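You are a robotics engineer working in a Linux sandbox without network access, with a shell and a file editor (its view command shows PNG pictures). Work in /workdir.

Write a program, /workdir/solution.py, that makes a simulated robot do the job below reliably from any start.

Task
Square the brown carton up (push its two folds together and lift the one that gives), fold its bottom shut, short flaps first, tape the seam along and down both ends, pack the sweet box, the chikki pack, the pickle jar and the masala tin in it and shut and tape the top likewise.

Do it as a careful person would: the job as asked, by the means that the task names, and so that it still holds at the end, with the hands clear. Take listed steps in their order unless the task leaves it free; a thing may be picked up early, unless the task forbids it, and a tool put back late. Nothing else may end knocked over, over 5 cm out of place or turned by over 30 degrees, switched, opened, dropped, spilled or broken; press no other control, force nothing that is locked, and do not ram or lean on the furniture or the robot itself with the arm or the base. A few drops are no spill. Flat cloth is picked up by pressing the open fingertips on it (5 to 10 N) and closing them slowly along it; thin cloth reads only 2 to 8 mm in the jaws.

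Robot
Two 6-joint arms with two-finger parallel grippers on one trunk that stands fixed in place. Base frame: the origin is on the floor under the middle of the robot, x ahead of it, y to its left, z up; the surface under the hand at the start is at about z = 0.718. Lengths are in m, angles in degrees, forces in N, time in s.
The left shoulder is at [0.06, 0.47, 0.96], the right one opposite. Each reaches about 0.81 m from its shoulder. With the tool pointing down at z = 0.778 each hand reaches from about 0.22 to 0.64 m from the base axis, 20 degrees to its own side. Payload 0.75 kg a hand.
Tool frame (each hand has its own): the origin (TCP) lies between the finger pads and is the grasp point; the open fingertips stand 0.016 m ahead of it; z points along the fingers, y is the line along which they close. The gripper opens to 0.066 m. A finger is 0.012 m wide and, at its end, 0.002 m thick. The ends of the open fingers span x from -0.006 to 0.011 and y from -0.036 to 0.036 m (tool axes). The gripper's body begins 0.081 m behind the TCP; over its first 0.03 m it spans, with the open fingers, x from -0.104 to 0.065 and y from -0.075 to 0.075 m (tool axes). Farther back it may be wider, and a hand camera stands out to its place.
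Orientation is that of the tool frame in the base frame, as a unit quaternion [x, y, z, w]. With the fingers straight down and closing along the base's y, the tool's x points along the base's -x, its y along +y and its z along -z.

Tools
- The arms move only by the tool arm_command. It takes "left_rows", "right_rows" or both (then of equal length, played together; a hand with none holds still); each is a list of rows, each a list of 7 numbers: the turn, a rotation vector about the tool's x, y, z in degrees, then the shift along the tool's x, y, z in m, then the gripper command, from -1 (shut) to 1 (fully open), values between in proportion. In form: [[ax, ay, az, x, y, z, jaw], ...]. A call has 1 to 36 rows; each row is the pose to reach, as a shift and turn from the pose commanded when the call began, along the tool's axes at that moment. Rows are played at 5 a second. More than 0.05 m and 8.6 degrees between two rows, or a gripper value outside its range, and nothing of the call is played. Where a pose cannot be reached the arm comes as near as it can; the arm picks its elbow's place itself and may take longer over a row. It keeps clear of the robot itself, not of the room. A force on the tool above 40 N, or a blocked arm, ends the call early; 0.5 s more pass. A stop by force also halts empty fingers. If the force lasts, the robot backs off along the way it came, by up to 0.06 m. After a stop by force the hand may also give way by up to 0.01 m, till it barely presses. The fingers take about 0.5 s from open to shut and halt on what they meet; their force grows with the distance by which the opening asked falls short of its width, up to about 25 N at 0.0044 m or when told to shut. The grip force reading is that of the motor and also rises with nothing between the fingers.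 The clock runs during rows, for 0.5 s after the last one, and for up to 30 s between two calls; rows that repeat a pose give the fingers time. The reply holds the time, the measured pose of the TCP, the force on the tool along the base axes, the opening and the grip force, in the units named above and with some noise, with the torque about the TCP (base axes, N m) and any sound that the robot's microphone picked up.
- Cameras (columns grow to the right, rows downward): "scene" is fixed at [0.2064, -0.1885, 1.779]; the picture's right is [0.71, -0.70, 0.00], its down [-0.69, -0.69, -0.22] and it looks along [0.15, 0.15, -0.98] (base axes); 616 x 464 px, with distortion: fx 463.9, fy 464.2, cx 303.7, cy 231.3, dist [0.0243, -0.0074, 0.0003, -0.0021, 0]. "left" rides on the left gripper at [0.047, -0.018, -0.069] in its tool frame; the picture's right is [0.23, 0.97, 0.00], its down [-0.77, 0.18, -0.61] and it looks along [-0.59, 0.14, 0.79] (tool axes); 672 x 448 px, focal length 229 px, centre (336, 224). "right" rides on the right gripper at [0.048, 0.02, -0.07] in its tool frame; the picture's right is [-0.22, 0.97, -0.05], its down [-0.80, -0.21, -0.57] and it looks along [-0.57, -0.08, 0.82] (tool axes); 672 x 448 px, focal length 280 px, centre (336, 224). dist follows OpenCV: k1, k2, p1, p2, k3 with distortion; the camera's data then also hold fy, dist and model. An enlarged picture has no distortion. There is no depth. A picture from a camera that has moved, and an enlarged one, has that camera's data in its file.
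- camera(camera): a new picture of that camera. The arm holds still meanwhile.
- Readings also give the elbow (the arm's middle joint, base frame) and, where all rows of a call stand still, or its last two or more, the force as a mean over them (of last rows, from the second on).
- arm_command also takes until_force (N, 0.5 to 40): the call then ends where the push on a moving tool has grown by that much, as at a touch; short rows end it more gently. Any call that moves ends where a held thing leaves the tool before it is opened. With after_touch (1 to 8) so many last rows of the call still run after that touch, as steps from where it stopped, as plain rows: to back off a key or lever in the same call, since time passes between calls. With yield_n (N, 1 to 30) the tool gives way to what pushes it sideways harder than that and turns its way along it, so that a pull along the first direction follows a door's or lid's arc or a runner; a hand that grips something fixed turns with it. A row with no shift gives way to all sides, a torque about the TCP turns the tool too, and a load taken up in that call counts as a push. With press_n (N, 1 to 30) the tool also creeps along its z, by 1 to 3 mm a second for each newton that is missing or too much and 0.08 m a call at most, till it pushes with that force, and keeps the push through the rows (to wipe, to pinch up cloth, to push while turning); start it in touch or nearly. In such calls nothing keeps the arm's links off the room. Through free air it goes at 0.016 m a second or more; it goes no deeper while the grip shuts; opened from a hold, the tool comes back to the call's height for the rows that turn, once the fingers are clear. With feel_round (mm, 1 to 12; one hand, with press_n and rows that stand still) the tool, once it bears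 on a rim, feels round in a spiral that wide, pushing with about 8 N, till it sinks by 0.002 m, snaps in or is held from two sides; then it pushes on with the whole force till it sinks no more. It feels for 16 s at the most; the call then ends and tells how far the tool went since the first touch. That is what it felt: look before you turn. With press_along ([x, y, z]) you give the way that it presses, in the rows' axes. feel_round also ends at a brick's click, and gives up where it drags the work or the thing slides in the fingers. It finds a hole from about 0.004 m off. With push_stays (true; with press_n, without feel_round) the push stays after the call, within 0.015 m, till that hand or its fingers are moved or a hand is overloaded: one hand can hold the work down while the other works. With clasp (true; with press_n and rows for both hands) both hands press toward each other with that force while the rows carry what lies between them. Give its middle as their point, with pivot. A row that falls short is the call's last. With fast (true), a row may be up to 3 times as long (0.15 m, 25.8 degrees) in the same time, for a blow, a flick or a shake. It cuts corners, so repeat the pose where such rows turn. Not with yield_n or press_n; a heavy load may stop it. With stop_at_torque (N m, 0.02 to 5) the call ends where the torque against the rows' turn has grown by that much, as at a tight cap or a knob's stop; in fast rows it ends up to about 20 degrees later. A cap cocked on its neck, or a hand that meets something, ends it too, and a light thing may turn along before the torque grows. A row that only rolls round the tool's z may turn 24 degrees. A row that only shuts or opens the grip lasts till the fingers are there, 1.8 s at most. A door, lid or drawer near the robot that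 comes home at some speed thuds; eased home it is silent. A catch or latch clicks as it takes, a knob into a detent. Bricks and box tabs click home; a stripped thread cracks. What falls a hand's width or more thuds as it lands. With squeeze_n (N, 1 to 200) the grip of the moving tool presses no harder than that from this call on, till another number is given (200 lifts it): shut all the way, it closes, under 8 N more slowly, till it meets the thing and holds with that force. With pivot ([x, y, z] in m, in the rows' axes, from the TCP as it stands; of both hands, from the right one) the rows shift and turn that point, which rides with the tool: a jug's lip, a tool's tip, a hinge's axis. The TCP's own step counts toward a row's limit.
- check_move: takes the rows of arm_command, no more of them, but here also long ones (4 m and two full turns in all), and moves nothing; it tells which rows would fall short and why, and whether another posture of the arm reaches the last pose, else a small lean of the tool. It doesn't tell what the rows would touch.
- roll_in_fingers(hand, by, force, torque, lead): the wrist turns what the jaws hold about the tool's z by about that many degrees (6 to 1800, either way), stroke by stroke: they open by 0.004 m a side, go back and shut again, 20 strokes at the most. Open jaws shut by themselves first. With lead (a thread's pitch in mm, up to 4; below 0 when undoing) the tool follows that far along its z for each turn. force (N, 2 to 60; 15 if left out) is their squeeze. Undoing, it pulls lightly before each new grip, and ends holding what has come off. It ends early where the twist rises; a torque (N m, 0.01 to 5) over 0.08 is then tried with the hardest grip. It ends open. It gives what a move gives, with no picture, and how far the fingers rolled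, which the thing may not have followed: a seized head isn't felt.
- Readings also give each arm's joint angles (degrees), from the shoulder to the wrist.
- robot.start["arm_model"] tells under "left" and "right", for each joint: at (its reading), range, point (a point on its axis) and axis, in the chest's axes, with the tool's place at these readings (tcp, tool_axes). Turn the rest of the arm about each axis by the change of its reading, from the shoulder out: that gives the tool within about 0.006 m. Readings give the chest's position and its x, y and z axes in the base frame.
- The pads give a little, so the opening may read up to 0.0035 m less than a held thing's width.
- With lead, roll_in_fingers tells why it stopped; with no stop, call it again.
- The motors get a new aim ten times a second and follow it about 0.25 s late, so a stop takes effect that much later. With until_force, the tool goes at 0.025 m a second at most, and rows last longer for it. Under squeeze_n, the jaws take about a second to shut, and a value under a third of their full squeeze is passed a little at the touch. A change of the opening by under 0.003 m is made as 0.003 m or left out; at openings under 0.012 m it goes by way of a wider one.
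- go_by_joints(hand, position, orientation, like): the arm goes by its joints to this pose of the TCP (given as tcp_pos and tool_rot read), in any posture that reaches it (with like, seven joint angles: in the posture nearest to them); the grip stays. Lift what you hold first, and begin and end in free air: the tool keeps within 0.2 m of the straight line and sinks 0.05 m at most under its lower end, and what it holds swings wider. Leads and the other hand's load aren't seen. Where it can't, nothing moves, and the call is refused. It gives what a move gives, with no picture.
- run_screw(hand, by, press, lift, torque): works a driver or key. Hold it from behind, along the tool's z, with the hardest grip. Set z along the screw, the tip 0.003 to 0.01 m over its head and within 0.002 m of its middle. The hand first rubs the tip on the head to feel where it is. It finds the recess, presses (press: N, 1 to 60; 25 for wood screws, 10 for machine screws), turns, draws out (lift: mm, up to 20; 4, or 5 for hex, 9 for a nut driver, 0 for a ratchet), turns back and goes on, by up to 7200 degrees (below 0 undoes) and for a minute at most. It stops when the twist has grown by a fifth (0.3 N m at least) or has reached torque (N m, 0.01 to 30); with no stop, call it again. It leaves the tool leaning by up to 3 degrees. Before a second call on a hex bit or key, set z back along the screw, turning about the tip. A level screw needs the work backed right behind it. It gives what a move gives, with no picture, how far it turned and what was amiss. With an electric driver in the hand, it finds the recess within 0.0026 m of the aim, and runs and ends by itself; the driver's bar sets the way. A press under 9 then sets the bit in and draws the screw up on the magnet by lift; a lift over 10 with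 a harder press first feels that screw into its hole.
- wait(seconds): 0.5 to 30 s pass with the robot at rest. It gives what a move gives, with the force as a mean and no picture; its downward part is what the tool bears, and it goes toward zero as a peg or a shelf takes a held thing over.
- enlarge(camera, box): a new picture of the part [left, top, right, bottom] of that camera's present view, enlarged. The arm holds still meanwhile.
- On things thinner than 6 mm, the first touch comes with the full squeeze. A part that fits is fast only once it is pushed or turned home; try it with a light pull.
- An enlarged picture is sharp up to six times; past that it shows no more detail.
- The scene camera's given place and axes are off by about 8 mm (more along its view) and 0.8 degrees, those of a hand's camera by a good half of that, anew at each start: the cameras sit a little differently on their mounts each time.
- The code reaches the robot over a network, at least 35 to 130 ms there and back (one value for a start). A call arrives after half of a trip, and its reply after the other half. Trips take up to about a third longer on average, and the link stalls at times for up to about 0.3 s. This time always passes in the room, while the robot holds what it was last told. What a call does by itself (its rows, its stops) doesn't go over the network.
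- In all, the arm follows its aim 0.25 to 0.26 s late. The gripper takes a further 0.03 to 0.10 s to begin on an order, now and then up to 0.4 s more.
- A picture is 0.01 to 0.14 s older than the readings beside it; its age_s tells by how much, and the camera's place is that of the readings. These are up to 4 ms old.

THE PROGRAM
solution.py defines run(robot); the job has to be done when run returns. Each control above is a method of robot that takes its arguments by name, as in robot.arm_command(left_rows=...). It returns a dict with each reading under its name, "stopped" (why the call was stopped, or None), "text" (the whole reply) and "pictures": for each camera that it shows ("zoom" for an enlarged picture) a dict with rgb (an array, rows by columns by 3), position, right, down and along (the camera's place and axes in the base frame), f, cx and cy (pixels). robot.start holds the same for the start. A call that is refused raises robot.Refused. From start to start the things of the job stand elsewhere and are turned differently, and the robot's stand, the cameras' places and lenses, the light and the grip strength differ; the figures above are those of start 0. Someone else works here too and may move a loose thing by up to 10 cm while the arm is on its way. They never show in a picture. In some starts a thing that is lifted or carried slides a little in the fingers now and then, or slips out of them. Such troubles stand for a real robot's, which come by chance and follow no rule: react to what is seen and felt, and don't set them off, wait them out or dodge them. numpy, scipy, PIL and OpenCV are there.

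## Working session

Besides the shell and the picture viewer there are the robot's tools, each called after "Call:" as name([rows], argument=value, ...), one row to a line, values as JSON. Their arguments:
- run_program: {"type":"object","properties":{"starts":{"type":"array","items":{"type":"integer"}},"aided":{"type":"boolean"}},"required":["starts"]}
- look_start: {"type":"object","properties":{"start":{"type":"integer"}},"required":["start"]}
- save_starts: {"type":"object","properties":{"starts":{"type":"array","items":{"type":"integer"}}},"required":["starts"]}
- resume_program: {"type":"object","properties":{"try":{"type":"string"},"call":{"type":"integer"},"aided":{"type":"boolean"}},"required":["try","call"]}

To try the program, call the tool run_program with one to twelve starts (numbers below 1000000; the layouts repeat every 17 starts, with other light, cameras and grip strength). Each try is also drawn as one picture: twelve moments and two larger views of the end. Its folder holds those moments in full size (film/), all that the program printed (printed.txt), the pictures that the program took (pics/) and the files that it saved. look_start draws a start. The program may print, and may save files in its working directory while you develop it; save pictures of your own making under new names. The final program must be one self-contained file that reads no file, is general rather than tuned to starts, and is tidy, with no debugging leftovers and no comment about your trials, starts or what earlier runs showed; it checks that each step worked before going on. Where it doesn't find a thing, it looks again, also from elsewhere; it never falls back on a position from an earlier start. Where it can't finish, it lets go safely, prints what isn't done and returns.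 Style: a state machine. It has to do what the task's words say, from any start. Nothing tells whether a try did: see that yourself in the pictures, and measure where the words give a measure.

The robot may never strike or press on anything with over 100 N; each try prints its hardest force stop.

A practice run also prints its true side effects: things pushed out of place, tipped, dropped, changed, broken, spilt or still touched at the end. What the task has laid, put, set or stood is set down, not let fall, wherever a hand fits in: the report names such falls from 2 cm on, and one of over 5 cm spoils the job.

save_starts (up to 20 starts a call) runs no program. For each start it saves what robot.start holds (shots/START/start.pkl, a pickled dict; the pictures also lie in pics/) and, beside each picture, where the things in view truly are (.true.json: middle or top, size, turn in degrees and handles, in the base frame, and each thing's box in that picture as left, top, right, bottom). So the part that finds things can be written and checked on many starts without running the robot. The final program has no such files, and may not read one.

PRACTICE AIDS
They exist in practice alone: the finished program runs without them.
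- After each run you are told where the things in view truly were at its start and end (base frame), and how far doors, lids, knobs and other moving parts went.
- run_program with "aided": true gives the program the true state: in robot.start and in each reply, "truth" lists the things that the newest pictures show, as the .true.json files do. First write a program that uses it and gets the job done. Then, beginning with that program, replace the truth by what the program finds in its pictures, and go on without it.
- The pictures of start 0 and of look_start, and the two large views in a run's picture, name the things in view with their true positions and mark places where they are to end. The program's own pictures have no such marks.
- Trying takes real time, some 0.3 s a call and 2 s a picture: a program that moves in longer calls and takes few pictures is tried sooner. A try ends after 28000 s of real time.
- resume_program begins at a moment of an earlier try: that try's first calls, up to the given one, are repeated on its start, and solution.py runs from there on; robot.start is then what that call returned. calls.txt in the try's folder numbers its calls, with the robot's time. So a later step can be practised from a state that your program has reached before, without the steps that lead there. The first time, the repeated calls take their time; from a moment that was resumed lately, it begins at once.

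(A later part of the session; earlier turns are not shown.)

```bash
cd /workdir && cat src/kin.py src/arms.py
```

```text
import math

import cv2
import numpy as np
from scipy import ndimage, optimize
from scipy.spatial.transform import Rotation

HANDS = ('left', 'right')
SIDE = {'left': 1.0, 'right': -1.0}
EX, EY, EZ = np.eye(3)


# ---------------------------------------------------------------- geometry

def vec(*a):
    return np.array(a, float)


def unit(v):
    v = np.asarray(v, float)
    return v / np.linalg.norm(v)


def sind(a):
    return math.sin(math.radians(a))


def cosd(a):
    return math.cos(math.radians(a))


def wrap(a):
    return (a + 180.0) % 360.0 - 180.0


def heading(v):
    return math.degrees(math.atan2(v[1], v[0]))


def rot(axis, deg):
    return cv2.Rodrigues(unit(axis) * math.radians(deg))[0]


def rotvec(R):
    return Rotation.from_matrix(R).as_rotvec(degrees=True)


def pose(p=(0, 0, 0), R=None):
    T = np.eye(4)
    T[:3, 3] = p
    if R is not None:
        T[:3, :3] = R
    return T


def inv(T):
    return pose(-T[:3, :3].T @ T[:3, 3], T[:3, :3].T)


def apply(T, pts):
    return np.asarray(pts, float) @ T[:3, :3].T + T[:3, 3]


def shifted(T, d):
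    return pose(T[:3, 3] + d, T[:3, :3])


def turned(T, point, axis, deg):
    R = rot(axis, deg)
    return pose(point + R @ (T[:3, 3] - point), R @ T[:3, :3])


def axes(z, y):
    """Tool axes with the fingers along z, closing as nearly along y as can be."""
    z = unit(z)
    y = unit(y - z * np.dot(y, z))
    return np.column_stack([np.cross(y, z), y, z])


def placed(R, own, at):
    """The pose with axes R that brings its own point `own` to `at`."""
    return pose(np.asarray(at, float) - R @ np.asarray(own, float), R)


def gap(A, B):
    """Distance and angle between two poses."""
    return np.linalg.norm(A[:3, 3] - B[:3, 3]), np.linalg.norm(rotvec(A[:3, :3].T @ B[:3, :3]))


def blend(A, B, t):
    r = np.radians(rotvec(A[:3, :3].T @ B[:3, :3])) * t
    return pose(A[:3, 3] * (1 - t) + B[:3, 3] * t, A[:3, :3] @ cv2.Rodrigues(r)[0])


# ---------------------------------------------------------------- kinematics

UPPER_ARM, FOREARM, HAND_LEN, ELBOW_SKEW = 0.30594, 0.3, 0.2, 11.31
JOINT_LO = vec(-175, -104, 2, -175, -105, -175)
JOINT_HI = vec(175, 70, 178, 175, 126, 175)


def shoulder(hand):
    return vec(0.06, 0.47 * SIDE[hand], 0.96)


def forward(hand, q):
    """Tool pose, elbow and wrist for six joint angles."""
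    s = SIDE[hand]
    R = rot(EZ, -s * q[0])
    elbow = shoulder(hand) + R @ rot(EY, q[1] + ELBOW_SKEW) @ EZ * UPPER_ARM
    R = R @ rot(EY, q[1] + q[2])
    wrist = elbow + R @ EZ * FOREARM
    R = R @ rot(EZ, -s * q[3]) @ rot(EY, q[4]) @ rot(EZ, -s * q[5])
    return pose(wrist + R @ EZ * HAND_LEN, R), elbow, wrist


def postures(hand, T):
    """The two elbow-up joint solutions for a tool pose (none if it is out of reach)."""
    s = SIDE[hand]
    w = T[:3, 3] - T[:3, 2] * HAND_LEN - shoulder(hand)
    d = np.linalg.norm(w)
    if not 0.05 < d < UPPER_ARM + FOREARM - 1e-4:
        return []
    lift = math.degrees(math.acos((UPPER_ARM ** 2 + d * d - FOREARM ** 2) / (2 * UPPER_ARM * d)))
    bend = 180 - math.degrees(math.acos((UPPER_ARM ** 2 + FOREARM ** 2 - d * d) / (2 * UPPER_ARM * FOREARM)))
    upper = math.degrees(math.atan2(math.hypot(w[0], w[1]), w[2])) - lift
    M = (rot(EZ, heading(w)) @ rot(EY, upper + bend)).T @ T[:3, :3]
    b = math.degrees(math.acos(max(-1.0, min(1.0, M[2, 2]))))
    a, c = heading(M[:2, 2]), heading((-M[2, 0], M[2, 1]))
    arm = [-s * heading(w), upper - ELBOW_SKEW, bend + ELBOW_SKEW]
    return [vec(*arm, wrap(-s * a), b, wrap(-s * c)), vec(*arm, wrap(180 - s * a), -b, wrap(180 - s * c))]


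def slack(q):
    """Degrees to the nearest joint limit."""
    return min((q - JOINT_LO).min(), (JOINT_HI - q).min())


# ---------------------------------------------------------------- the arms

class Trouble(Exception):
    """A step did not go as planned."""


TIP = vec(0.004, 0.0, 0.016)
OPEN = 0.066
STIFFNESS = vec(220, 160, 400, 55, 120, 23)
PLATFORM = (pose((-0.1, 0, 0.81)), vec(0.28, 0.61, 0.025))


def twist(p):
    return pose(p[:3], cv2.Rodrigues(np.radians(p[3:6]))[0])


def hand_balls(width):
    """Balls (x, y, z, radius) that fill the gripper, in the tool's axes."""
    balls = [(0.054, 0, -0.082, 0.017), (0.03, 0, -0.09, 0.012), (-0.03, 0, -0.1, 0.016), (-0.055, 0, -0.125, 0.018),
             (-0.075, 0, -0.122, 0.026), (-0.097, 0, -0.113, 0.026), (0, 0, -0.125, 0.034), (0, 0, -0.16, 0.034)]
    balls += [(0, y, -0.092, 0.024) for y in (-0.058, -0.03, 0, 0.03, 0.058)]
    finger = [(0.004, 0.001, 0.012, 0.004), (0.004, 0.004, 0.001, 0.008), (0.003, 0.008, -0.013, 0.011),
              (0.01, 0.012, -0.03, 0.011), (-0.007, 0.012, -0.03, 0.011), (0.016, 0.016, -0.053, 0.015), (-0.015, 0.016, -0.055, 0.015)]
    return np.array(balls + [(x, s * (y + width / 2), z, r) for x, y, z, r in finger for s in (1, -1)])


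def box_gap(balls, box):
    """The least distance from balls to a box, given as its pose and half sizes."""
    d = np.abs((balls[:, :3] - box[0][:3, 3]) @ box[0][:3, :3]) - box[1]
    return (np.linalg.norm(np.maximum(d, 0), axis=1) + np.minimum(d.max(1), 0) - balls[:, 3]).min()


def ball_gap(a, b):
    return (np.linalg.norm(a[:, None, :3] - b[:, :3], axis=2) - a[:, None, 3] - b[:, 3]).min()


class Arm:
    """One arm: its readings, how it truly stands, and how it answers a command."""

    def __init__(self, hand):
        self.hand = hand
        self.calibrate(np.zeros(18))
        self.mount = None
        self.jaw = 1.0
        self.way = np.zeros(6)
        self.trim = np.zeros(6)
        self.weight = (0.0, np.zeros(3))
        self.push = (np.zeros(3), TIP)
        self.held = np.zeros((0, 4))
        self.sure = False

    def calibrate(self, p):
        at = pose(shoulder(self.hand))
        self.base, self.zero, self.flange = at @ twist(p[:6]) @ inv(at), p[6:12], twist(p[12:18])

    def read(self, reply):
        h = self.hand
        self.q = np.delete(np.asarray(reply[h + '_joint angles'], float), 2)
        self.reading = pose(reply[h + '_tcp_pos'], Rotation.from_quat(reply[h + '_tool_rot']).as_matrix())
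        self.force = np.asarray(reply.get(h + '_mean force', reply[h + '_wrist_force']), float)
        self.width = reply[h + '_grip_width']

    def tool_at(self, q):
        return self.base @ forward(self.hand, q + self.zero)[0] @ self.flange

    @property
    def tool(self):
        """Where the tool truly is."""
        rest = inv(forward(self.hand, self.q)[0]) @ self.reading
        return self.base @ forward(self.hand, self.q + self.zero)[0] @ rest @ self.flange

    @property
    def aim(self):
        """Where the tool is meant to be."""
        return self.tool_at(self.goal)

    def solutions(self, T):
        found = postures(self.hand, inv(self.base) @ T @ inv(self.flange))
        return [q - self.zero for q in found if slack(q - self.zero) > 1.5 and q[2] > 20]

    def follow(self, poses, q):
        """The joint path through poses from q on, or None where the arm can't keep to it."""
        path = []
        for T in poses:
            found = self.solutions(T)
            if not found:
                return None
            near = min(found, key=lambda s: np.abs(s - q).sum())
            if np.abs(near - q).max() > 45:
                return None
            path.append(q := near)
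        return path

    def balls(self, q, width=None):
        T, elbow, wrist = forward(self.hand, q + self.zero)
        own = np.vstack([hand_balls(self.width if width is None else width), self.held])
        links = [(*(elbow + (wrist - elbow) * t), r) for t, r in ((0, 0.055), (0.2, 0.04), (0.4, 0.03), (0.6, 0.035), (0.8, 0.042), (1, 0.042))]
        balls = np.vstack([np.c_[apply(T, own[:, :3]), own[:, 3]], links])
        balls[:, :3] = apply(self.base, balls[:, :3])
        return balls

    def order(self, q):
        """The pose to command so that the soft, rubbing joints come to q, bearing the load and the push."""
        self.way = np.clip(self.way + (q - self.goal) / 0.15, -1, 1)
        self.trim *= math.exp(-np.abs(q - self.goal).max() / 25)
        self.goal = q
        T, elbow, wrist = forward(self.hand, q)
        top, side = shoulder(self.hand), SIDE[self.hand]
        out = rot(EZ, -side * q[0]) @ EX
        fore = unit(wrist - elbow)
        pitch = np.cross(EZ, out)
        lever = out @ (elbow - top + 0.65 * (wrist - elbow) + 0.06 * T[:3, 2])
        sag = vec(0, 3.7 * lever, 1.0 * out @ (wrist - elbow), 0, 0.2 * out @ T[:3, 2], 0)
        rub = vec(0.14, 0.29 + 2.1 * abs(lever), 0.33, 0.15, 0.25, 0.1)
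        joints = zip((-side * EZ, pitch, pitch, -side * fore, rot(fore, -side * q[3]) @ pitch, -side * T[:3, 2]),
                     (top, top, elbow, wrist, wrist, wrist))
        efforts = [(self.weight[0] * EZ, apply(T, self.weight[1])), (self.push[0], apply(T, self.push[1]))]
        torque = np.array([sum(axis @ np.cross(at - point, force) for force, at in efforts) for axis, point in joints])
        return forward(self.hand, q - sag + rub * self.way + self.trim + np.degrees(torque / STIFFNESS))[0]


class Body:
    """Both arms, moved in true base coordinates."""

    def __init__(self, robot):
        self.robot = robot
        self.arms = {h: Arm(h) for h in HANDS}
        self.table = 0.735
        self.things = {}
        self.take(robot.start)
        for arm in self.arms.values():
            self.guess_command(arm)

    def __getitem__(self, hand):
        return self.arms[hand]

    def take(self, reply):
        self.reply = reply
        for arm in self.arms.values():
            arm.read(reply)

    @staticmethod
    def guess_command(arm):
        arm.goal, arm.way, arm.trim, arm.sure = arm.q, np.zeros(6), np.zeros(6), False
        arm.push = (np.zeros(3), TIP)
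        arm.command = arm.order(arm.q)

    def rest(self, seconds=0.5):
        self.take(self.robot.wait(seconds=seconds))

    def play(self, paths, opening=None, **options):
        """Send joint paths of equal length, one row for each posture unless the step is too long."""
        orders = {h: [self[h].command] + [self[h].order(q) for q in path] for h, path in paths.items()}
        rows = {h: [] for h in paths}
        for i in range(len(next(iter(paths.values())))):
            gaps = [gap(o[i], o[i + 1]) for o in orders.values()]
            n = max(1, *(math.ceil(max(d / 0.048, a / 8.3)) for d, a in gaps))
            for h, o in orders.items():
                rows[h] += [blend(o[i], o[i + 1], (k + 1) / n) for k in range(n)]
        count = len(next(iter(rows.values())))
        size = math.ceil(count / math.ceil(count / 36))
        jaws = {h: np.linspace(self[h].jaw, self[h].jaw if opening is None else 2 * opening / OPEN - 1, count + 1)[1:] for h in rows}
        for first in range(0, count, size):
            args = {}
            for h in rows:
                steps = [inv(self[h].command) @ T for T in rows[h][first:first + size]]
                args[h + '_rows'] = [np.r_[rotvec(D[:3, :3]), D[:3, 3], jaw].tolist() for D, jaw in zip(steps, jaws[h][first:])]
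                self[h].jaw = args[h + '_rows'][-1][6]
            self.take(self.robot.arm_command(**args, **options))
            for h in rows:
                self[h].command = rows[h][first:first + size][-1]
            if self.reply['stopped']:
                for h in rows:
                    self.guess_command(self[h])
                    self[h].command = self[h].reading
                raise Trouble('a move was stopped: ' + str(self.reply['stopped']))

    def move(self, left=None, right=None, speed=0.08, spin=30.0, settle=0.0, **options):
        """Straight moves through the given poses, both hands in step."""
        ways = {h: [p] if isinstance(p, np.ndarray) else list(p) for h, p in zip(HANDS, (left, right)) if p is not None}
        legs = max(map(len, ways.values()))
        ways = {h: [self[h].aim] + w + w[-1:] * (legs - len(w)) for h, w in ways.items()}
        poses = {h: [] for h in ways}
        for i in range(legs):
            n = max(1, *(math.ceil(5 * max(d / speed, a / spin) - 0.2) for d, a in (gap(w[i], w[i + 1]) for w in ways.values())))
            for h, w in ways.items():
                poses[h] += [blend(w[i], w[i + 1], (k + 1) / n) for k in range(n)]
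        paths = {h: self[h].follow(p, self[h].goal) for h, p in poses.items()}
        for h, path in paths.items():
            if path is None:
                raise Trouble(f'the {h} hand cannot reach along its path')
        self.play(paths, **options)
        if settle:
            self.settle(*ways, within=settle)

    def settle(self, *hands, within=0.0015):
        """In free air, trim the command until the hands are where they are meant to be."""
        for _ in range(3):
            off = [h for h in hands if gap(self[h].tool, self[h].aim)[0] > within]
            if not off:
                break
            for h in off:
                arm = self[h]
                path = arm.follow([arm.tool], arm.q)
                miss = arm.goal - (path[0] if path and abs(arm.q[4]) > 10 else arm.q)
                arm.way = np.where(np.abs(miss) > 0.12, np.sign(miss), arm.way)
                arm.trim = np.clip(arm.trim + 0.8 * miss * (np.abs(miss) > 0.12), -2, 2)
            self.play({h: [self[h].goal] * 2 for h in off})

    def grip(self, hand, opening, squeeze=200):
        arm = self[hand]
        arm.jaw = 2 * opening / OPEN - 1
        self.play({hand: [arm.goal] * (3 if squeeze == 200 else 7)}, squeeze_n=squeeze)
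        return arm.width

    def press(self, hand, force, at=TIP, rows=3):
        """Lean on what the tool's point `at` touches with about this force, until told otherwise."""
        arm = self[hand]
        arm.push = (np.asarray(force, float), np.asarray(at, float))
        self.play({hand: [arm.goal] * rows})

    def room(self, hand, q, width=None, skip=()):
        """The least distance between the arm in posture q and everything else."""
        balls = self[hand].balls(q, width)
        other = self[HANDS[hand == 'left']]
        gaps = [box_gap(balls, box) for name, box in self.things.items() if name not in skip]
        gaps.append(box_gap(balls, PLATFORM) - 0.005)
        if 'table' not in skip:
            gaps.append((balls[:, 2] - balls[:, 3]).min() - self.table)
        if 'arm' not in skip:
            gaps.append(ball_gap(balls, other.balls(other.goal)) - 0.01)
        return min(gaps)

    def route(self, hand, goal, margin=0.03):
        """Postures between which the arm can swing freely, from where it is to the goal."""
        start = self[hand].goal
        ends = [(q, min(self.room(hand, q), margin) - 0.003) for q in (start, goal)]

        def free(a, b):
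            n = math.ceil(np.abs((b - a) * (1, 1, 1, 0.4, 0.5, 0.4)).max() / 2.5)
            for k in sorted(range(1, n + 1), key=lambda k: -(k & -k)):
                q = a + (b - a) * k / n
                if self.room(hand, q) < min(margin, *(room + 0.0008 * np.abs(q - end).max() for end, room in ends)):
                    return False
            return True

        if free(start, goal):
            return [start, goal]
        rng = np.random.default_rng(0)
        reached = ([[start]], [[goal]])
        for attempt in range(900):
            side = attempt % 2
            way = reached[side][rng.integers(len(reached[side])) if attempt > 60 else 0]
            toward = (goal, start)[side] - way[-1]
            q = way[-1] + toward * rng.uniform(0, 0.7) + rng.normal(0, 1, 6) * vec(10, 8, 10, 15, 15, 15) * min(0.3 + attempt / 80, 2.5)
            q[1] -= rng.uniform(0, 25)
            q = np.clip(q, np.maximum(JOINT_LO + 5, vec(-60, -45, 25, -175, -175, -175)), np.minimum(JOINT_HI - 5, vec(95, 65, 150, 175, 175, 175)))
            if not free(way[-1], q):
                continue
            reached[side].append(way + [q])
            for rest in sorted(reached[1 - side], key=lambda w: np.abs(w[-1] - q).sum())[:3]:
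                if free(q, rest[-1]):
                    whole = (way + [q] + rest[::-1])[::1 - 2 * side]
                    short = [0]
                    while short[-1] < len(whole) - 1:
                        i = short[-1]
                        short.append(next(j for j in range(len(whole) - 1, i, -1) if j == i + 1 or free(whole[i], whole[j])))
                    return [whole[i] for i in short]
        raise Trouble(f'no free way for the {hand} arm')

    def posture_for(self, hand, poses):
        """The joint path through these poses that suits the arm best, or None."""
        arm = self[hand]
        fine = [poses[0]]
        for A, B in zip(poses, poses[1:]):
            d, a = gap(A, B)
            n = max(1, math.ceil(max(d / 0.02, a / 8)))
            fine += [blend(A, B, (k + 1) / n) for k in range(n)]
        paths = [p for p in (arm.follow(fine, q) for q in arm.solutions(poses[0])) if p]
        return min(paths, key=lambda p: np.abs(p[0] - arm.goal).sum() + 2 * abs(p[0][3]), default=None)

    def travel(self, hand, target, then=()):
        """Go round everything to a pose, in a posture from which the poses in `then` can follow; or to a posture."""
        arm = self[hand]
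        if target.ndim == 2:
            path = self.posture_for(hand, [target, *then])
            if path is None:
                raise Trouble(f'the {hand} hand cannot reach its work')
            target = path[0]
        if not arm.sure and self.room(hand, arm.goal) > 0.02:
            T = arm.order(arm.goal)
            self.take(self.robot.go_by_joints(hand=hand, position=T[:3, 3].tolist(), like=np.insert(arm.goal, 2, 0).tolist(),
                                              orientation=Rotation.from_matrix(T[:3, :3]).as_quat().tolist()))
            arm.command, arm.sure = T, True
        stops = self.route(hand, target)
        pace = 0.6 if len(arm.held) else 1.0
        path = []
        for a, b in zip(stops, stops[1:]):
            probes = [forward(hand, a + (b - a) * k / 6)[0] for k in range(7)]
            worst = max(max(d / 0.044, t / 7.8) for d, t in map(gap, probes, probes[1:]))
            n = max(1, math.ceil(max(6 * worst, np.abs(b - a).max() / 10) / pace))
            path += [a + (b - a) * k / n for k in [0.4, *range(1, n), n - 0.3, n]]
        self.play({hand: path + path[-1:]})
        if np.abs(arm.q - arm.goal).max() > 12 or gap(arm.tool, arm.aim)[0] > 0.025:
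            self.guess_command(arm)
            raise Trouble(f'the {hand} arm did not arrive')
```

```bash
cd /workdir && cat src/vis.py src/dev.py src/devcal.py mk.py dry.py show.sh dv.py
```

```text
# ---------------------------------------------------------------- shapes

LONG, WIDE, BOARD, FLAP = 0.22, 0.15, 0.0037, 0.0755
LONG_RIM, SHORT_RIM = 0.0557, 0.0518


def block(xs, ys, zs):
    return np.array([(x, y, z) for x in xs for y in ys for z in zs], float)


def drum(radius, zs, centre=(0.0, 0.0), n=28):
    a = np.arange(n) * 2 * math.pi / n
    ring = np.c_[np.cos(a), np.sin(a)] * radius + centre
    return np.vstack([np.c_[ring, np.full(n, z)] for z in zs])


def carton_parts(opening=90.0, top=(0, 0, 0, 0), bottom=(0, 0, 0, 0)):
    """The four walls, four top flaps and four bottom flaps, as corner sets.

    The frame is that of the squared carton: origin in its middle, x along the seam, z to the top.
    The order is +y, +x, -y, -x; the +y wall stays put as the opening angle changes."""
    rise = vec(cosd(opening), -sind(opening), 0) * WIDE
    a, b = vec(-LONG / 2, WIDE / 2, 0), vec(LONG / 2, WIDE / 2, 0)
    folds = [a, b, b + rise, a + rise, a]
    walls, tops, bottoms = [], [], []
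    for i in range(4):
        along = unit(folds[i + 1] - folds[i])
        T = pose((folds[i] + folds[i + 1]) / 2, np.column_stack([along, (-along[1], along[0], 0), EZ]))
        half, rim = ((LONG / 2, LONG_RIM), (WIDE / 2, SHORT_RIM))[i % 2]
        walls.append(apply(T, block((-half, half), (0, BOARD), (-rim, rim))))
        leaf = block((0.003 - half, half - 0.003), (-BOARD / 2, BOARD / 2), (0, FLAP))
        for out, angle, up in ((tops, top[i], 1), (bottoms, bottom[i], -1)):
            out.append(apply(T, (leaf @ rot(EX, angle).T + (0, BOARD / 2, rim)) * (1, 1, up)))
    return walls + tops + bottoms


def lying(x, y, yaw, table):
    """The carton's frame when its +y wall lies on the table with its middle at x, y."""
    return pose((x, y, table + BOARD + WIDE / 2), rot(EZ, yaw) @ rot(EX, -90))


# ---------------------------------------------------------------- pictures

class View:
    """A picture with its camera."""

    def __init__(self, picture):
        self.rgb = np.asarray(picture['rgb']).astype(np.float32)
        self.focal = vec(picture['f'], picture.get('fy', picture['f']))
        self.centre = vec(picture['cx'], picture['cy']) - 0.5
        self.dist = picture.get('dist')
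        u, _, vt = np.linalg.svd(np.column_stack([picture[k] for k in ('right', 'down', 'along')]))
        self.given = pose(picture['position'], u @ vt)
        self.pose = self.given
        self.white = np.zeros(2)
        self.hidden = np.zeros(self.rgb.shape[:2], np.uint8)
        logs = np.log(cv2.GaussianBlur(self.rgb, (0, 0), 0.8) + 4.0)
        self.tint = logs[..., :2] - logs[..., 1:]

    def project(self, pts, camera=None):
        c = apply(inv(self.pose if camera is None else camera), pts)
        xy = c[..., :2] / np.maximum(c[..., 2:], 0.004)
        if self.dist is not None:
            k1, k2, p1, p2, k3 = self.dist
            x, y = xy[..., 0], xy[..., 1]
            r = np.minimum(x * x + y * y, 2.0)
            g = 1 + r * (k1 + r * (k2 + r * k3))
            xy = np.stack([x * g + 2 * p1 * x * y + p2 * (r + 2 * x * x),
                           y * g + p1 * (r + 2 * y * y) + 2 * p2 * x * y], -1)
        return xy * self.focal + self.centre

    def rays(self, px):
        xy = (np.asarray(px, float).reshape(-1, 2) - self.centre) / self.focal
        if self.dist is not None:
            xy = cv2.undistortPoints(xy[:, None], np.eye(3), np.asarray(self.dist, float))[:, 0]
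        return np.c_[xy, np.ones(len(xy))] @ self.pose[:3, :3].T

    def on_level(self, px, z):
        d, o = self.rays(px), self.pose[:3, 3]
        return o + d * ((z - o[2]) / d[:, 2:])


def sample(image, px, outside=0.0):
    px = np.clip(px, -3e4, 3e4).astype(np.float32)
    return cv2.remap(image, px[..., 0], px[..., 1], cv2.INTER_LINEAR, borderMode=cv2.BORDER_CONSTANT, borderValue=outside)


def outline(view, parts, spacing=5.0):
    """Points on the outline of convex parts: the two corners they lie between, how far along, pixel and normal."""
    h, w = view.hidden.shape
    back = inv(view.pose)
    hulls, found, first = [], [], 0
    for k, part in enumerate(parts):
        depth = apply(back, part)[:, 2]
        px = view.project(part)
        ring = cv2.convexHull(px.astype(np.float32), returnPoints=False)[:, 0]
        side = px[np.roll(ring, -1)] - px[ring]
        length = np.linalg.norm(side, axis=1) + 1e-9
        normal = np.c_[side[:, 1], -side[:, 0]] / length[:, None]
        hulls.append((normal, (normal * px[ring]).sum(1)))
        for i, j, n, size in zip(ring, np.roll(ring, -1), normal, length):
            count = min(int(size / spacing + 0.6), 150)
            if count and min(depth[i], depth[j]) > 0.004:
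                s = (np.arange(count) + 0.5) / count
                t = s * depth[i] / (s * depth[i] + (1 - s) * depth[j])
                found.append(np.c_[np.full((count, 3), (k, first + i, first + j)), t, np.tile(n, (count, 1))])
        first += len(part)
    if not found:
        return np.zeros((0, 2), int), np.zeros((0, 1)), np.zeros((0, 2)), np.zeros((0, 2))
    found = np.vstack(found)
    ends, t, normal = found[:, 1:3].astype(int), found[:, 3:4], found[:, 4:]
    corners = np.vstack(parts)
    px = view.project(corners[ends[:, 0]] * (1 - t) + corners[ends[:, 1]] * t)
    keep = (px > 3).all(1) & (px < (w - 4, h - 4)).all(1)
    for k, (n, c) in enumerate(hulls):
        for out in (0.3, 4.0):
            keep &= (found[:, 0] == k) | (((px + out * normal) @ n.T - c).max(1) > 0)
    return ends[keep], t[keep], px[keep], normal[keep]


def find_edges(view, member, px, normal, reach):
    """Along each normal, the place where the thing's colour ends, and whether there is one."""
    band = 4
    steps = np.arange(-reach - band - 1, reach + band + 2)
    line = px[:, None] + steps[None, :, None] * normal[:, None]
    total = np.cumsum(sample(member, line), 1)
    at = np.arange(band + 1, len(steps) - band - 1)
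    drop = (total[:, at - 1] - total[:, at - 1 - band] - total[:, at + band] + total[:, at]) / band
    blocked = ndimage.maximum_filter1d(sample(view.hidden, line, 1), 2 * band + 1, axis=1)[:, at] > 0
    drop[blocked] = 0
    best = np.argmax(drop * (1 - 0.3 * (steps[at] / reach) ** 2), 1)
    rows = np.arange(len(px))
    fine = steps[at][best][:, None] + np.arange(-3.5, 3.6, 0.5)
    colour = sample(view.rgb, px[:, None] + fine[..., None] * normal[:, None])
    change = np.linalg.norm(colour[:, 2:] - colour[:, :-2], axis=2)
    change = np.maximum(change - 0.6 * change.max(1, keepdims=True), 0) + 1e-6
    offset = (fine[:, 1:-1] * change).sum(1) / change.sum(1)
    return px + offset[:, None] * normal, drop[rows, best] > 0.35, ~blocked[:, reach]


def fit_outline(model, start, spread, sights, reaches=(24, 12, 6, 4)):
    """Fit a shape's parameters to its outline in some pictures.

    model(p) gives the convex parts and each picture's camera pose; sights pairs views with colour maps.
    Returns the parameters, the share of the visible outline that fits, and the edges that were found."""
    start, spread = np.asarray(start, float), np.asarray(spread, float)
    x = np.zeros(len(start))
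    for reach in reaches:
        parts, cameras = model(start + x * spread)
        edges, seen = [], 0
        for (view, member), camera in zip(sights, cameras):
            view.pose = camera
            ends, t, px, normal = outline(view, parts)
            if len(px):
                px, good, open_to_view = find_edges(view, member, px, normal, reach)
                seen += (good | open_to_view).sum()
                ends, t, px, normal = ends[good], t[good], px[good], normal[good]
            edges.append((ends, t, px, normal))
        if sum(len(e[1]) for e in edges) < 8:
            return start, 0.0, edges

        def misses(x):
            parts, cameras = model(start + x * spread)
            c = np.vstack(parts)
            return np.concatenate([((view.project(c[ends[:, 0]] * (1 - t) + c[ends[:, 1]] * t, camera) - px) * normal).sum(1)
                                   for (view, _), camera, (ends, t, px, normal) in zip(sights, cameras, edges)])

        x, miss = solve(misses, x, max(0.8, reach / 5))
    return start + x * spread, float((np.abs(miss) < 2.0).sum() / max(seen, 1)), edges


def solve(misses, x, scale, rounds=3):
    """Robust least squares of misses(x) / scale, with a unit prior on x."""
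    for _ in range(rounds):
        r = misses(x)
        J = np.column_stack([(misses(x + 1e-3 * e) - r) / 1e-3 for e in np.eye(len(x))])
        step = np.zeros(len(x))
        for soft in (4, 2, 1, 1):
            weight = 0.25 / (scale ** 2 + ((r + J @ step) / soft) ** 2)
            step = np.linalg.solve(J.T @ (J * weight[:, None]) + np.eye(len(x)), -J.T @ (weight * r) - x)
        x = x + step
    return x, misses(x)


def ramp(x, lo, hi):
    return np.clip((x - lo) / (hi - lo), 0, 1).astype(np.float32)


def card_map(view):
    a, b = np.moveaxis(view.tint - view.white, 2, 0)
    return ramp(a + b, 0.2, 0.45) * ramp(b, 0.05, 0.15) * ramp(a, 0.04, 0.12)


import pickle, traceback, time
np.set_printoptions(precision=4, suppress=True, linewidth=200)
_LOG = []
_CALLS = []


def log(*a):
    _LOG.append(f'[{len(_CALLS)+CALL0}] ' + ' '.join(str(x) for x in a))


class Spy:
    def __init__(self, robot):
        self._r = robot
        self.start = robot.start
        self.Refused = robot.Refused
        self.truth = {t['name']: t for t in robot.start.get('truth', [])}

    def __getattr__(self, name):
        f = getattr(self._r, name)

        def g(**kw):
            try:
                r = f(**kw)
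            except self.Refused as e:
                _CALLS.append((name, kw, {'refused': str(e)}))
                log('REFUSED', name, e)
                raise
            rec = {k: v for k, v in r.items() if k != 'pictures'}
            rec['pictures'] = {c: {k: v for k, v in p.items() if k != 'rgb'} for c, p in r.get('pictures', {}).items()}
            _CALLS.append((name, kw, rec))
            self.fresh = set()
            for line in r['text'].split('\n'):
                if name in ('arm_command', 'wait', 'go_by_joints') and not line.startswith(('time_s', 'left_', 'right_', 'chest', 'left joints allow', 'right joints allow', 'pictures')):
                    log('TEXT', line)
            for t in r.get('truth', []):
                self.truth[t['name']] = t
                self.fresh.add(t['name'])
            return r
        return g

    def angles(self):
        return ' '.join(''.join(w[0] for w in n.split()[2:]).upper() + f"={t['now']:.0f}" + ('' if n in self.fresh else '?')
                        for n, t in sorted(self.truth.items()) if abs(t.get('now', 0)) > 1.5 and 'back wall' not in n and 'right wall' not in n)

    def thing(self, n):
        t = self.truth.get(n)
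        return None if t is None else f"{n}{'' if n in self.fresh else '?'} c={t['centre']} yaw={t['yaw']} tilt={t['tilt']} z={t['foot_top_z']}"


def rep(A, h, tag=''):
    T, C = A.tool(h), A.cmd[h]
    log(tag, h[0].upper(), 'p', T[:3, 3].round(3), 'err', ((T[:3, 3] - C[:3, 3]) * 1000).round(1), rotvec(T[:3, :3] @ C[:3, :3].T).round(1),
        'F', A.force(h), 'w', A.width(h), A.last[h + '_grasp_force'])


_MARKS = {}


def mark(name, state):
    _MARKS[name] = (len(_CALLS) + CALL0, pickle.dumps(state))
    log('MARK', name)


def run(robot):
    spy = Spy(robot)
    try:
        main(spy)
    except Exception:
        log(traceback.format_exc())
        print(traceback.format_exc()[-150:])
    finally:
        open('log.txt', 'w').write('\n'.join(_LOG) + '\n')
        pickle.dump(_CALLS, open('calls.pkl', 'wb'))
        pickle.dump(_MARKS, open('marks.pkl', 'wb'))


def box_at(robot, X, half):
    p = SCENE; d = np.asarray(X) - p['position']; z = d @ p['along']
    u = p['cx'] + p['f'] * (d @ p['right']) / z; v = p['cy'] + p['f'] * (d @ p['down']) / z; h = half * p['f'] / z; w = h * 616 / 464
    u = min(max(u, w), 616 - w); v = min(max(v, h), 464 - h)
    return [int(u - w), int(v - h), int(u + w), int(v + h)]


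SCENE = None


def snap(robot, X, half=0.2):
    global SCENE
    if SCENE is None:
        SCENE = robot.start.get('pictures', {}).get('scene') or robot.camera(camera='scene')['pictures']['scene']
    return robot.enlarge(camera='scene', box=box_at(robot, X, half))


def rp(B, h, tag=''):
    a = B[h]; T, C = a.tool, a.aim
    log(tag, h[0].upper(), 'tip', (apply(T, TIP) - EZ * B.table).round(3), 'err', ((T[:3, 3] - C[:3, 3]) * 1000).round(1),
        rotvec(T[:3, :3] @ C[:3, :3].T).round(1), 'F', a.force.round(0), 'w', a.width, 'q', a.q.round(0).astype(int))


def truth_boxes(robot, B, extra=None):
    for n, t in {**(extra or {}), **robot.truth}.items():
        if 'foot_top_z' in t and n != 'brown carton':
            B.things[n] = (pose(t['centre'], rot(EZ, t['yaw'])), np.array(t['size']) / 2)


def dev_body(robot, cal):
    if STATE is not None:
        B, tr, ex = pickle.loads(STATE)
        B2 = Body.__new__(Body); B2.__dict__.update(B); B2.robot = robot
        for h in HANDS:
            a = Arm.__new__(Arm); a.__dict__.update(B2.arms[h]); B2.arms[h] = a
        robot.truth = {**tr, **robot.truth}; robot.fresh = set()
        return B2, ex
    B = Body(robot)
    for h in HANDS:
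        B[h].calibrate(np.array(cal[h][0])); B[h].mount = np.array(cal[h][1])
    B.table = cal['carton'][3]
    truth_boxes(robot, B, cal['truth'])
    return B, None


def dmark(name, B, ex=None):
    B.rest()
    d = {k: v for k, v in B.__dict__.items() if k not in ('robot', 'reply')}
    d['arms'] = {h: a.__dict__ for h, a in B.arms.items()}
    mark(name, (d, B.robot.truth, ex))


def lean(d, el):
    return axes(d * cosd(el) - EZ * sind(el), np.cross(EZ, d))


def lw(robot):
    return max((robot.truth[n]['now'] for n in ('brown carton left wall', 'brown carton right wall') if n in robot.fresh), default=-1)


CO = vec(-0.001, 0, 0.016)


def true_walls(robot):
    """name -> (middle, inward normal) of a standing carton, from the truth"""
    tr = robot.truth
    P = {k: np.array(tr[n]['centre']) for k, n in dict(F='brown carton', B='brown carton back wall', L='brown carton left wall', R='brown carton right wall').items()}
    c = sum(P.values()) / 4
    out = {}
    for k, along in (('F', P['R'] - P['L']), ('B', P['R'] - P['L']), ('L', P['B'] - P['F']), ('R', P['B'] - P['F'])):
        n = unit(np.cross(EZ, along)); n *= np.sign(n @ (c - P[k]))
        out[k] = (P[k] + EZ * (LONG_RIM if k in 'FB' else SHORT_RIM), n)
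    return c, out


def hand_parts(width, cam=(0.05, 0.0, -0.069)):
    P = {}
    for s, nm in ((1, '+'), (-1, '-')):
        tip = block((-0.0011, 0.0093), (0, 0.002), (0.016,)); mid = block((-0.0165, 0.0204), (0.004, 0.0224), (-0.034,)); root = block((-0.028, 0.028), (0.007, 0.0265), (-0.057, -0.075))
        P['tip' + nm] = (np.vstack([tip, mid]) + (0, width / 2, 0)) * (1, s, 1)
        P['root' + nm] = (np.vstack([root, mid]) + (0, width / 2, 0)) * (1, s, 1)
    P['rail'] = block((-0.038, 0.032), (-0.075, 0.075), (-0.078, -0.105))
< truncated lines 354-356 >
... -0.23))
    return P


def hull_dist(A, B):
    D = (A[:, None] - B).reshape(-1, 3)
    w = optimize.nnls(np.vstack([D.T, np.full(len(D), 10.0)]), vec(0, 0, 0, 10.0))[0]
    return np.linalg.norm(w @ D / w.sum())


def near(A, B, limit=0.012):
    out = []
    for a, pa in A.items():
        for b, pb in B.items():
            if np.maximum(pa.min(0) - pb.max(0), pb.min(0) - pa.max(0)).max() < limit and (d := hull_dist(pa, pb)) < limit:
                out.append(f'{a}/{b}:{d*1000:.0f}')
    return ' '.join(out)


def at(T, parts):
    return {k: apply(T, p) for k, p in parts.items()}


def box_parts(up=(0, 0, 0, 0), down=(0, 0, 0, 0)):
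    """in the rim frame; order left, far, right, near"""
    names = [p + s for p in ('w', 'f', 'leg') for s in 'LFRN']
    return {n: p - EZ * LONG_RIM for n, p in zip(names, carton_parts(90, up, down))}


def true_rim(robot, near_yaw):
    tr = robot.truth
    f = tr['brown carton']; c = np.array(tr['brown carton inside top']['centre']) if 'brown carton inside top' in tr else true_walls(robot)[0]
    yaw = near_yaw + (f['yaw'] - near_yaw + 90) % 180 - 90
    return pose((c[0], c[1], f['centre'][2] + LONG_RIM), rot(EZ, yaw))


def stat(B, t):
    r = B.robot
    log(t, r.angles(), r.thing('brown carton')[12:-16], [((B[h].tool - B[h].aim)[:3, 3] * 1000).round().astype(int).tolist() for h in HANDS])


ROLLER=vec(0.1055,-0.061,0.029)
def work(at,head,pitch):
    t=rot(EZ,head)@EX; l=np.cross(EZ,t)
    R=rot(l,-pitch)@np.column_stack([-(EZ+t)/2**.5,(EZ-t)/2**.5,l])
    return placed(R,ROLLER,at)


def gun_in_hand(B,H):
    g=B.robot.truth['red tape gun']; T=inv(B['right'].tool@inv(H))
    log('gun', 'red tape gun' in B.robot.fresh, ((apply(T,g['centre'])-(-0.0365,-0.0087,0.029))*1000).round(),(apply(T,g['handles'][0])*1000).round(),g['yaw'],g['tilt'],B['right'].width)


def true_hold(B,H):
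    g=B.robot.truth['red tape gun']; T=B['right'].tool; P=pose((-0.069,-0.024,0.018))
    def G(p): return T@inv(H)@P@twist(p)@inv(P)
    def f(p):
        M=G(p)
        return np.r_[(apply(M,(-0.0365,-0.0087,0.029))-g['centre'])/0.0007,(apply(M,(-0.13,-0.0245,0.029))-g['handles'][0])/0.0007,
            (math.degrees(math.acos(M[2,2]))-g['tilt'])/0.4,wrap(heading(M[:3,0])-g['yaw'])*math.hypot(*M[:2,0])/0.4,p[:3]/0.003,p[3]/1,p[4]/10,p[5]/3]
    r=optimize.least_squares(f,np.zeros(6)); log('hold',(r.x*(1e3,1e3,1e3,1,1,1)).round(1),round(r.cost,1),g['tilt'])
    return inv(G(r.x))@T


def look_from(B, hand, eye, target, ups=(0, 180, 90, -90, 45, -45, 135, -135)):
    """dev: bring the hand's camera near eye, looking at target"""
    s = SIDE[hand]
    cz = unit(vec(-0.58, 0.11 * s, 0.805)); cp = vec(0.047, -0.019 * s, -0.069)
    C = axes(cz, EY)
    for a in ups:
        z = unit(np.asarray(target) - eye)
        R = axes(z, np.cross(EZ, z)) @ rot(EZ, a + 180) @ C.T
        T = placed(R, cp, eye)
        p = B.posture_for(hand, [T])
        if p is not None and B.room(hand, p[0]) > 0.015:
            B.travel(hand, T)
            return B.robot.camera(camera=hand)
    log('no look', eye)

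CAL={2: {'left': ([0.00576, 0.00045, -0.0035, -0.41207, 0.23287, 0.01533, -0.44901, -0.18857, -0.0095, 0.91034, 2.10587, -2.95268, 0.00015, -7e-05, 0.0005, -0.58465, 0.12831, 0.42373], [[0.279629, -0.717971, -0.637436, 0.060979], [0.957352, 0.258774, 0.1285, -0.018046], [0.072693, -0.646184, 0.759712, -0.075097], [0.0, 0.0, 0.0, 1.0]]), 'right': ([-0.00147, 0.00113, -0.00014, 0.08874, -0.08256, 0.01514, 0.43428, 0.07691, 0.27901, -1.99442, -0.73758, -0.71109, -0.00149, 0.0004, 0.0014, 0.32787, 0.07739, -0.2578], [[-0.355918, -0.784548, -0.507746, 0.055182], [0.934461, -0.304767, -0.184121, 0.011708], [-0.010292, -0.540001, 0.841601, -0.064472], [0.0, 0.0, 0.0, 1.0]]), 'carton': [0.4672, -0.0703, -84.4387, 0.7109], 'truth': {'brown carton': {'name': 'brown carton', 'centre': [0.467, -0.07, 0.713], 'size': [0.22, 0.111, 0.004], 'yaw': -84.0, 'tilt': 0, 'foot_top_z': [0.711, 0.715]}, 'sweet box': {'name': 'sweet box', 'centre': [0.398, 0.142, 0.728], 'size': [0.113, 0.049, 0.034], 'yaw': 170.0, 'tilt': 0, 'foot_top_z': [0.711, 0.745]}, 'chikki pack': {'name': 'chikki pack', 'centre': [0.403, 0.253, 0.725], 'size': [0.084, 0.046, 0.027], 'yaw': 167.0, 'tilt': 0, 'foot_top_z': [0.711, 0.738]}, 'pickle jar': {'name': 'pickle jar', 'centre': [0.271, 0.347, 0.74], 'size': [0.055, 0.055, 0.058], 'yaw': 69.0, 'tilt': 0, 'foot_top_z': [0.711, 0.769]}, 'masala tin': {'name': 'masala tin', 'centre': [0.287, 0.13, 0.734], 'size': [0.051, 0.051, 0.045], 'yaw': -77.0, 'tilt': 0, 'foot_top_z': [0.711, 0.756]}, 'red tape gun': {'name': 'red tape gun', 'centre': [0.501, -0.437, 0.74], 'size': [0.307, 0.125, 0.058], 'yaw': 9.0, 'tilt': 0, 'foot_top_z': [0.711, 0.769], 'handles': [[0.411, -0.468, 0.74]]}, 'leaflet': {'name': 'leaflet', 'centre': [0.827, -0.089, 0.844], 'size': [0.42, 0.193,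 0.265], 'yaw': -88.0, 'tilt': 0, 'foot_top_z': [0.711, 0.977]}}}, 13: {'left': ([-0.00501, 0.00244, -0.00392, -0.34676, 0.11549, 0.00091, -0.02596, -0.07533, -0.38272, 0.79739, -1.36602, 0.6612, 0.00042, -0.00076, -0.00049, -0.01912, 0.23536, -0.24567], [[0.241544, -0.747018, -0.619371, 0.046843], [0.970234, 0.174468, 0.16795, -0.009075], [-0.017401, -0.641502, 0.766924, -0.066338], [0.0, 0.0, 0.0, 1.0]]), 'right': ([0.00292, -0.00108, -0.00028, 0.08261, -0.59452, 0.00882, 0.22279, 0.61882, 0.07314, -0.45855, 0.62176, 1.63325, -0.00028, 0.0001, 0.00025, 0.64618, 0.114, 0.3803], [[-0.252572, -0.762896, -0.595145, 0.05058], [0.963925, -0.251789, -0.086319, 0.017057], [-0.083998, -0.595477, 0.798969, -0.068224], [0.0, 0.0, 0.0, 1.0]]), 'carton': [0.452, -0.0088, -81.9237, 0.7253], 'truth': {'brown carton': {'name': 'brown carton', 'centre': [0.452, -0.009, 0.727], 'size': [0.22, 0.111, 0.004], 'yaw': -82.0, 'tilt': 0, 'foot_top_z': [0.725, 0.729]}, 'sweet box': {'name': 'sweet box', 'centre': [0.499, 0.338, 0.744], 'size': [0.113, 0.049, 0.037], 'yaw': 19.0, 'tilt': 0, 'foot_top_z': [0.725, 0.763]}, 'chikki pack': {'name': 'chikki pack', 'centre': [0.317, 0.323, 0.74], 'size': [0.086, 0.048, 0.029], 'yaw': 97.0, 'tilt': 0, 'foot_top_z': [0.725, 0.755]}, 'pickle jar': {'name': 'pickle jar', 'centre': [0.397, 0.206, 0.752], 'size': [0.051, 0.051, 0.054], 'yaw': -170.0, 'tilt': 0, 'foot_top_z': [0.725, 0.779]}, 'masala tin': {'name': 'masala tin', 'centre': [0.298, 0.195, 0.749], 'size': [0.055, 0.055, 0.048], 'yaw': -173.0, 'tilt': 0, 'foot_top_z': [0.725, 0.774]}, 'red tape gun': {'name': 'red tape gun', 'centre': [0.492, -0.376, 0.754], 'size': [0.307, 0.125, 0.058], 'yaw': 27.0, 'tilt': 0, 'foot_top_z': [0.725, 0.783], 'handles': [[0.417, -0.434, 0.754]]}, 'leaflet': {'name':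 'leaflet', 'centre': [0.809, -0.034, 0.858], 'size': [0.42, 0.193, 0.265], 'yaw': -92.0, 'tilt': 0, 'foot_top_z': [0.725, 0.991]}}}, 16: {'left': ([0.00254, -0.00302, -0.0022, -0.05196, -0.19044, -0.02342, 0.90532, 0.3931, 0.01341, -2.94295, 0.43773, 3.17112, 0.00083, -0.00078, -0.00018, -0.36736, -0.00538, -0.4263], [[0.306772, -0.756884, -0.577077, 0.059116], [0.946064, 0.308855, 0.097835, -0.022898], [0.104183, -0.575964, 0.810809, -0.078552], [0.0, 0.0, 0.0, 1.0]]), 'right': ([-0.00631, -0.00131, -0.00185, 0.06352, 0.67684, 0.00123, 0.03761, -0.59796, -0.29886, 0.04374, -1.38401, 0.48402, -0.00108, 0.00049, 0.00074, 0.16725, 0.07363, 0.19404], [[-0.192911, -0.749104, -0.633742, 0.043726], [0.981171, -0.153494, -0.117234, 0.009307], [-0.009455, -0.644425, 0.764609, -0.056707], [0.0, 0.0, 0.0, 1.0]]), 'carton': [0.3938, -0.0932, -82.1634, 0.7143], 'truth': {'brown carton': {'name': 'brown carton', 'centre': [0.394, -0.093, 0.716], 'size': [0.22, 0.111, 0.004], 'yaw': -82.0, 'tilt': 0, 'foot_top_z': [0.715, 0.718]}, 'sweet box': {'name': 'sweet box', 'centre': [0.416, 0.066, 0.732], 'size': [0.123, 0.053, 0.034], 'yaw': -168.0, 'tilt': 0, 'foot_top_z': [0.715, 0.748]}, 'chikki pack': {'name': 'chikki pack', 'centre': [0.444, 0.218, 0.728], 'size': [0.095, 0.053, 0.027], 'yaw': -6.0, 'tilt': 0, 'foot_top_z': [0.715, 0.741]}, 'pickle jar': {'name': 'pickle jar', 'centre': [0.286, 0.163, 0.744], 'size': [0.056, 0.056, 0.059], 'yaw': 24.0, 'tilt': 0, 'foot_top_z': [0.715, 0.774]}, 'masala tin': {'name': 'masala tin', 'centre': [0.553, 0.075, 0.737], 'size': [0.05, 0.05, 0.045], 'yaw': -136.0, 'tilt': 0, 'foot_top_z': [0.715, 0.76]}, 'leaflet': {'name': 'leaflet', 'centre': [0.84, -0.144, 0.847], 'size': [0.42, 0.193, 0.265], 'yaw': -83.0, 'tilt': 0, 'foot_top_z': [0.715, 0.98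]}, 'red tape gun': {'name': 'red tape gun', 'centre': [0.585, -0.372, 0.744], 'size': [0.307, 0.125, 0.058], 'yaw': 10.0, 'tilt': 0, 'foot_top_z': [0.715, 0.773], 'handles': [[0.496, -0.405, 0.744]]}}}}
#!/usr/bin/env python3
"""mk.py exp.py [run mark] : build solution.py from parts"""
import sys,pickle,glob,re
exp=open(sys.argv[1]).read()
m=re.match(r'#parts (.*)',exp)
parts=m.group(1).split() if m else ['kin','arms0','dev']
src=''.join(open(f'src/{p}.py').read() for p in parts)
call0,state=0,None
if len(sys.argv)>2:
    d=glob.glob(f'runs/{int(sys.argv[2]):03d}_*')[0]
    call0,state=pickle.load(open(d+'/marks.pkl','rb'))[sys.argv[3]]
    print('resume',d,'call',call0)
src+=f'\nCALL0={call0}\nSTATE={state!r}\n'+exp
open('solution.py','w').write(src)
compile(src,'solution.py','exec')
#!/usr/bin/env python3
"""offline access to the current solution.py's definitions, with a Body that moves nothing"""
import pickle
exec(open('/workdir/solution.py').read())
class _Fake:
    Refused=Exception
    start=pickle.load(open('/workdir/shots/2/start.pkl','rb'))
def body():
    B=Body(_Fake()); B.table=0.718
    return B
def reach(hand,T):
    return round(float(np.linalg.norm(T[:3,3]-T[:3,2]*0.2-shoulder(hand))),3)
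def why(hand,poses):
    for T in poses: print(reach(hand,T),[q.round(0).astype(int).tolist() for q in postures(hand,T)])
if __file__.endswith('dry.py'):
    import sys
    def _play(self,paths,**o):
        for h,p in paths.items():
            a=self[h]; a.goal=a.q=p[-1]; a.reading=forward(h,p[-1])[0]; a.width=(a.jaw+1)/2*OPEN; a.sure=True
            s=min(slack(q) for q in p); e=min(q[2] for q in p); pl=min(box_gap(a.balls(q),PLATFORM) for q in p)
            if s<8 or e<32 or pl<0.01: print('  tight',h,'slack',round(s),'elbow',round(e),'platform',round(pl,3),'after',_LOG[-1][:40] if _LOG else '')
    Body.play=_play; Body.rest=lambda s,t=0:None
    _pf=Body.posture_for
    def pf(self,hand,poses):
        r=_pf(self,hand,poses)
        if r is None: print('UNREACHABLE',hand); why(hand,poses)
        self[hand].sure=True
        return r
    Body.posture_for=pf
    _Fake.camera=lambda s,**k:_Fake.start; _Fake.enlarge=lambda s,**k:_Fake.start
    spy=Spy(_Fake()); spy.truth={} if STATE else spy.truth; spy.fresh=set()
    try: main(spy); print('dry ok')
    except Exception: print(traceback.format_exc()[-700:]); print(_LOG[-2:])
    if len(sys.argv)>1: print('\n'.join(_LOG))
#!/bin/bash
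# show.sh cols scale [skip]: log + montage of the last run
cd /workdir; d=$(ls -d runs/* | sort -t/ -k2 -n | tail -1); echo $d; date +%T; cat $d/log.txt | grep -v -e '^  ' | cut -c1-200
rm -f tmp/a.png; f=$(ls $d/pics/*.png 2>/dev/null | sort -t/ -k4 -n | grep -v -e /000_ -e "${NOSCENE:-_scene}" | tail -n +${3:-1}); [ -n "$f" ] && ./mont.py tmp/a.png ${1:-4} ${2:-0.6} $f
true
import sys,json,glob,pickle,os
sys.path.insert(0,'/workdir/src')
from kin import *
exec(open('/workdir/src/vis.py').read())
from PIL import Image
np.set_printoptions(precision=4,suppress=True,linewidth=200)
def rundir(n=None):
    if isinstance(n,tuple): return glob.glob(f'/workdir/runs/{n[0]:03d}_*start{n[1]}')[0]
    return sorted(glob.glob('/workdir/runs/*'),key=lambda s:int(os.path.basename(s).split('_')[0]))[-1] if n is None else glob.glob(f'/workdir/runs/{n:03d}_*')[0]
def loadpic(f):
    f=f.rsplit('.',1)[0]
    p={k:(np.array(v) if isinstance(v,list) else v) for k,v in json.load(open(f+'.json')).items()}
    p['rgb']=np.array(Image.open(f+'.png').convert('RGB')); return p
def campose(p):
    R=np.column_stack([p['right'],p['down'],p['along']]);U,_,V=np.linalg.svd(R)
    return pose(p['position'],U@V)
def proj(p,X,C=None):
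    c=apply(inv(campose(p) if C is None else C),X); x=c[...,0]/c[...,2]; y=c[...,1]/c[...,2]
    if 'dist' in p:
        k1,k2,p1,p2,k3=p['dist']; r=x*x+y*y; g=1+k1*r+k2*r*r+k3*r**3
        x,y=x*g+2*p1*x*y+p2*(r+2*x*x),y*g+p1*(r+2*y*y)+2*p2*x*y
    return np.stack([p['cx']+p['f']*x,p['cy']+p.get('fy',p['f'])*y],-1)
def back(p,uv,z):
    C=campose(p); d=C[:3,:3]@vec((uv[0]-p['cx'])/p['f'],(uv[1]-p['cy'])/p['f'],1)
    return C[:3,3]+d*(z-C[2,3])/d[2]
def ortho(p,o,ex,ey,xr,yr,res=0.0005,grid=0.01,gamma=1.0):
    xs=np.arange(xr[0],xr[1],res); ys=np.arange(yr[1],yr[0],-res)
    X=o+xs[None,:,None]*ex+ys[:,None,None]*ey
    uv=proj(p,X).astype(np.float32)
    im=cv2.remap(p['rgb'],uv[...,0],uv[...,1],cv2.INTER_CUBIC)
    im=(255*(im/255.)**gamma).astype(np.uint8)
    if grid:
        ov=im.copy()
        for k in range(int(np.ceil(xr[0]/grid)),int(xr[1]/grid)+1):
            c=int(round((k*grid-xr[0])/res)); cv2.line(ov,(c,0),(c,im.shape[0]),(255,255,0) if k%5==0 else (0,255,255),1)
        for k in range(int(np.ceil(yr[0]/grid)),int(yr[1]/grid)+1):
            c=int(round((yr[1]-k*grid)/res)); cv2.line(ov,(0,c),(im.shape[1],c),(255,255,0) if k%5==0 else (0,255,255),1)
        im=cv2.addWeighted(im,0.75,ov,0.25,0)
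        for k in range(int(np.ceil(xr[0]/grid)),int(xr[1]/grid)+1):
            if k%5==0: cv2.putText(im,f'{k*grid*1000:.0f}',(int((k*grid-xr[0])/res)+2,12),0,0.4,(255,255,0))
        for k in range(int(np.ceil(yr[0]/grid)),int(yr[1]/grid)+1):
            if k%5==0: cv2.putText(im,f'{k*grid*1000:.0f}',(2,int((yr[1]-k*grid)/res)-2),0,0.4,(255,255,0))
    return im
def save(ims,f='/workdir/tmp/a.png',cols=None):
    if isinstance(ims,np.ndarray): ims=[ims]
    cols=cols or len(ims); w=max(i.shape[1] for i in ims); h=max(i.shape[0] for i in ims)
    M=np.zeros((h*((len(ims)+cols-1)//cols),w*cols,3),np.uint8)
    for k,i in enumerate(ims): M[k//cols*h:k//cols*h+i.shape[0],k%cols*w:k%cols*w+i.shape[1]]=i if i.ndim==3 else i[...,None]
    Image.fromarray(M).save(f)
def pics(n=None,kind=''):
    return sorted(glob.glob(rundir(n)+f'/pics/*{kind}.png'),key=lambda s:int(os.path.basename(s).split('_')[0]))
def calls(n=None): return pickle.load(open(rundir(n)+'/calls.pkl','rb'))
def toolof(r,h): return pose(r[h+'_tcp_pos'],Rotation.from_quat(r[h+'_tool_rot']).as_matrix())

def overlay(view,parts,edges=None,col=(0,255,0)):
    im=np.clip(view.rgb,0,255).astype(np.uint8).copy()
    for p in outline(view,parts,2)[2]: im[int(round(p[1])),int(round(p[0]))]=col
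    if edges is not None:
        for p in edges[2]:
            cv2.circle(im,(int(round(p[0])),int(round(p[1]))),1,(255,0,255),-1)
    return im
def alltruth(s):
    T={}
    for c in ['scene','left','right']:
        for t in json.load(open(f'/workdir/shots/{s}/pics/000_{c}.true.json'))['things']: T[t['name']]=t
    return T
```

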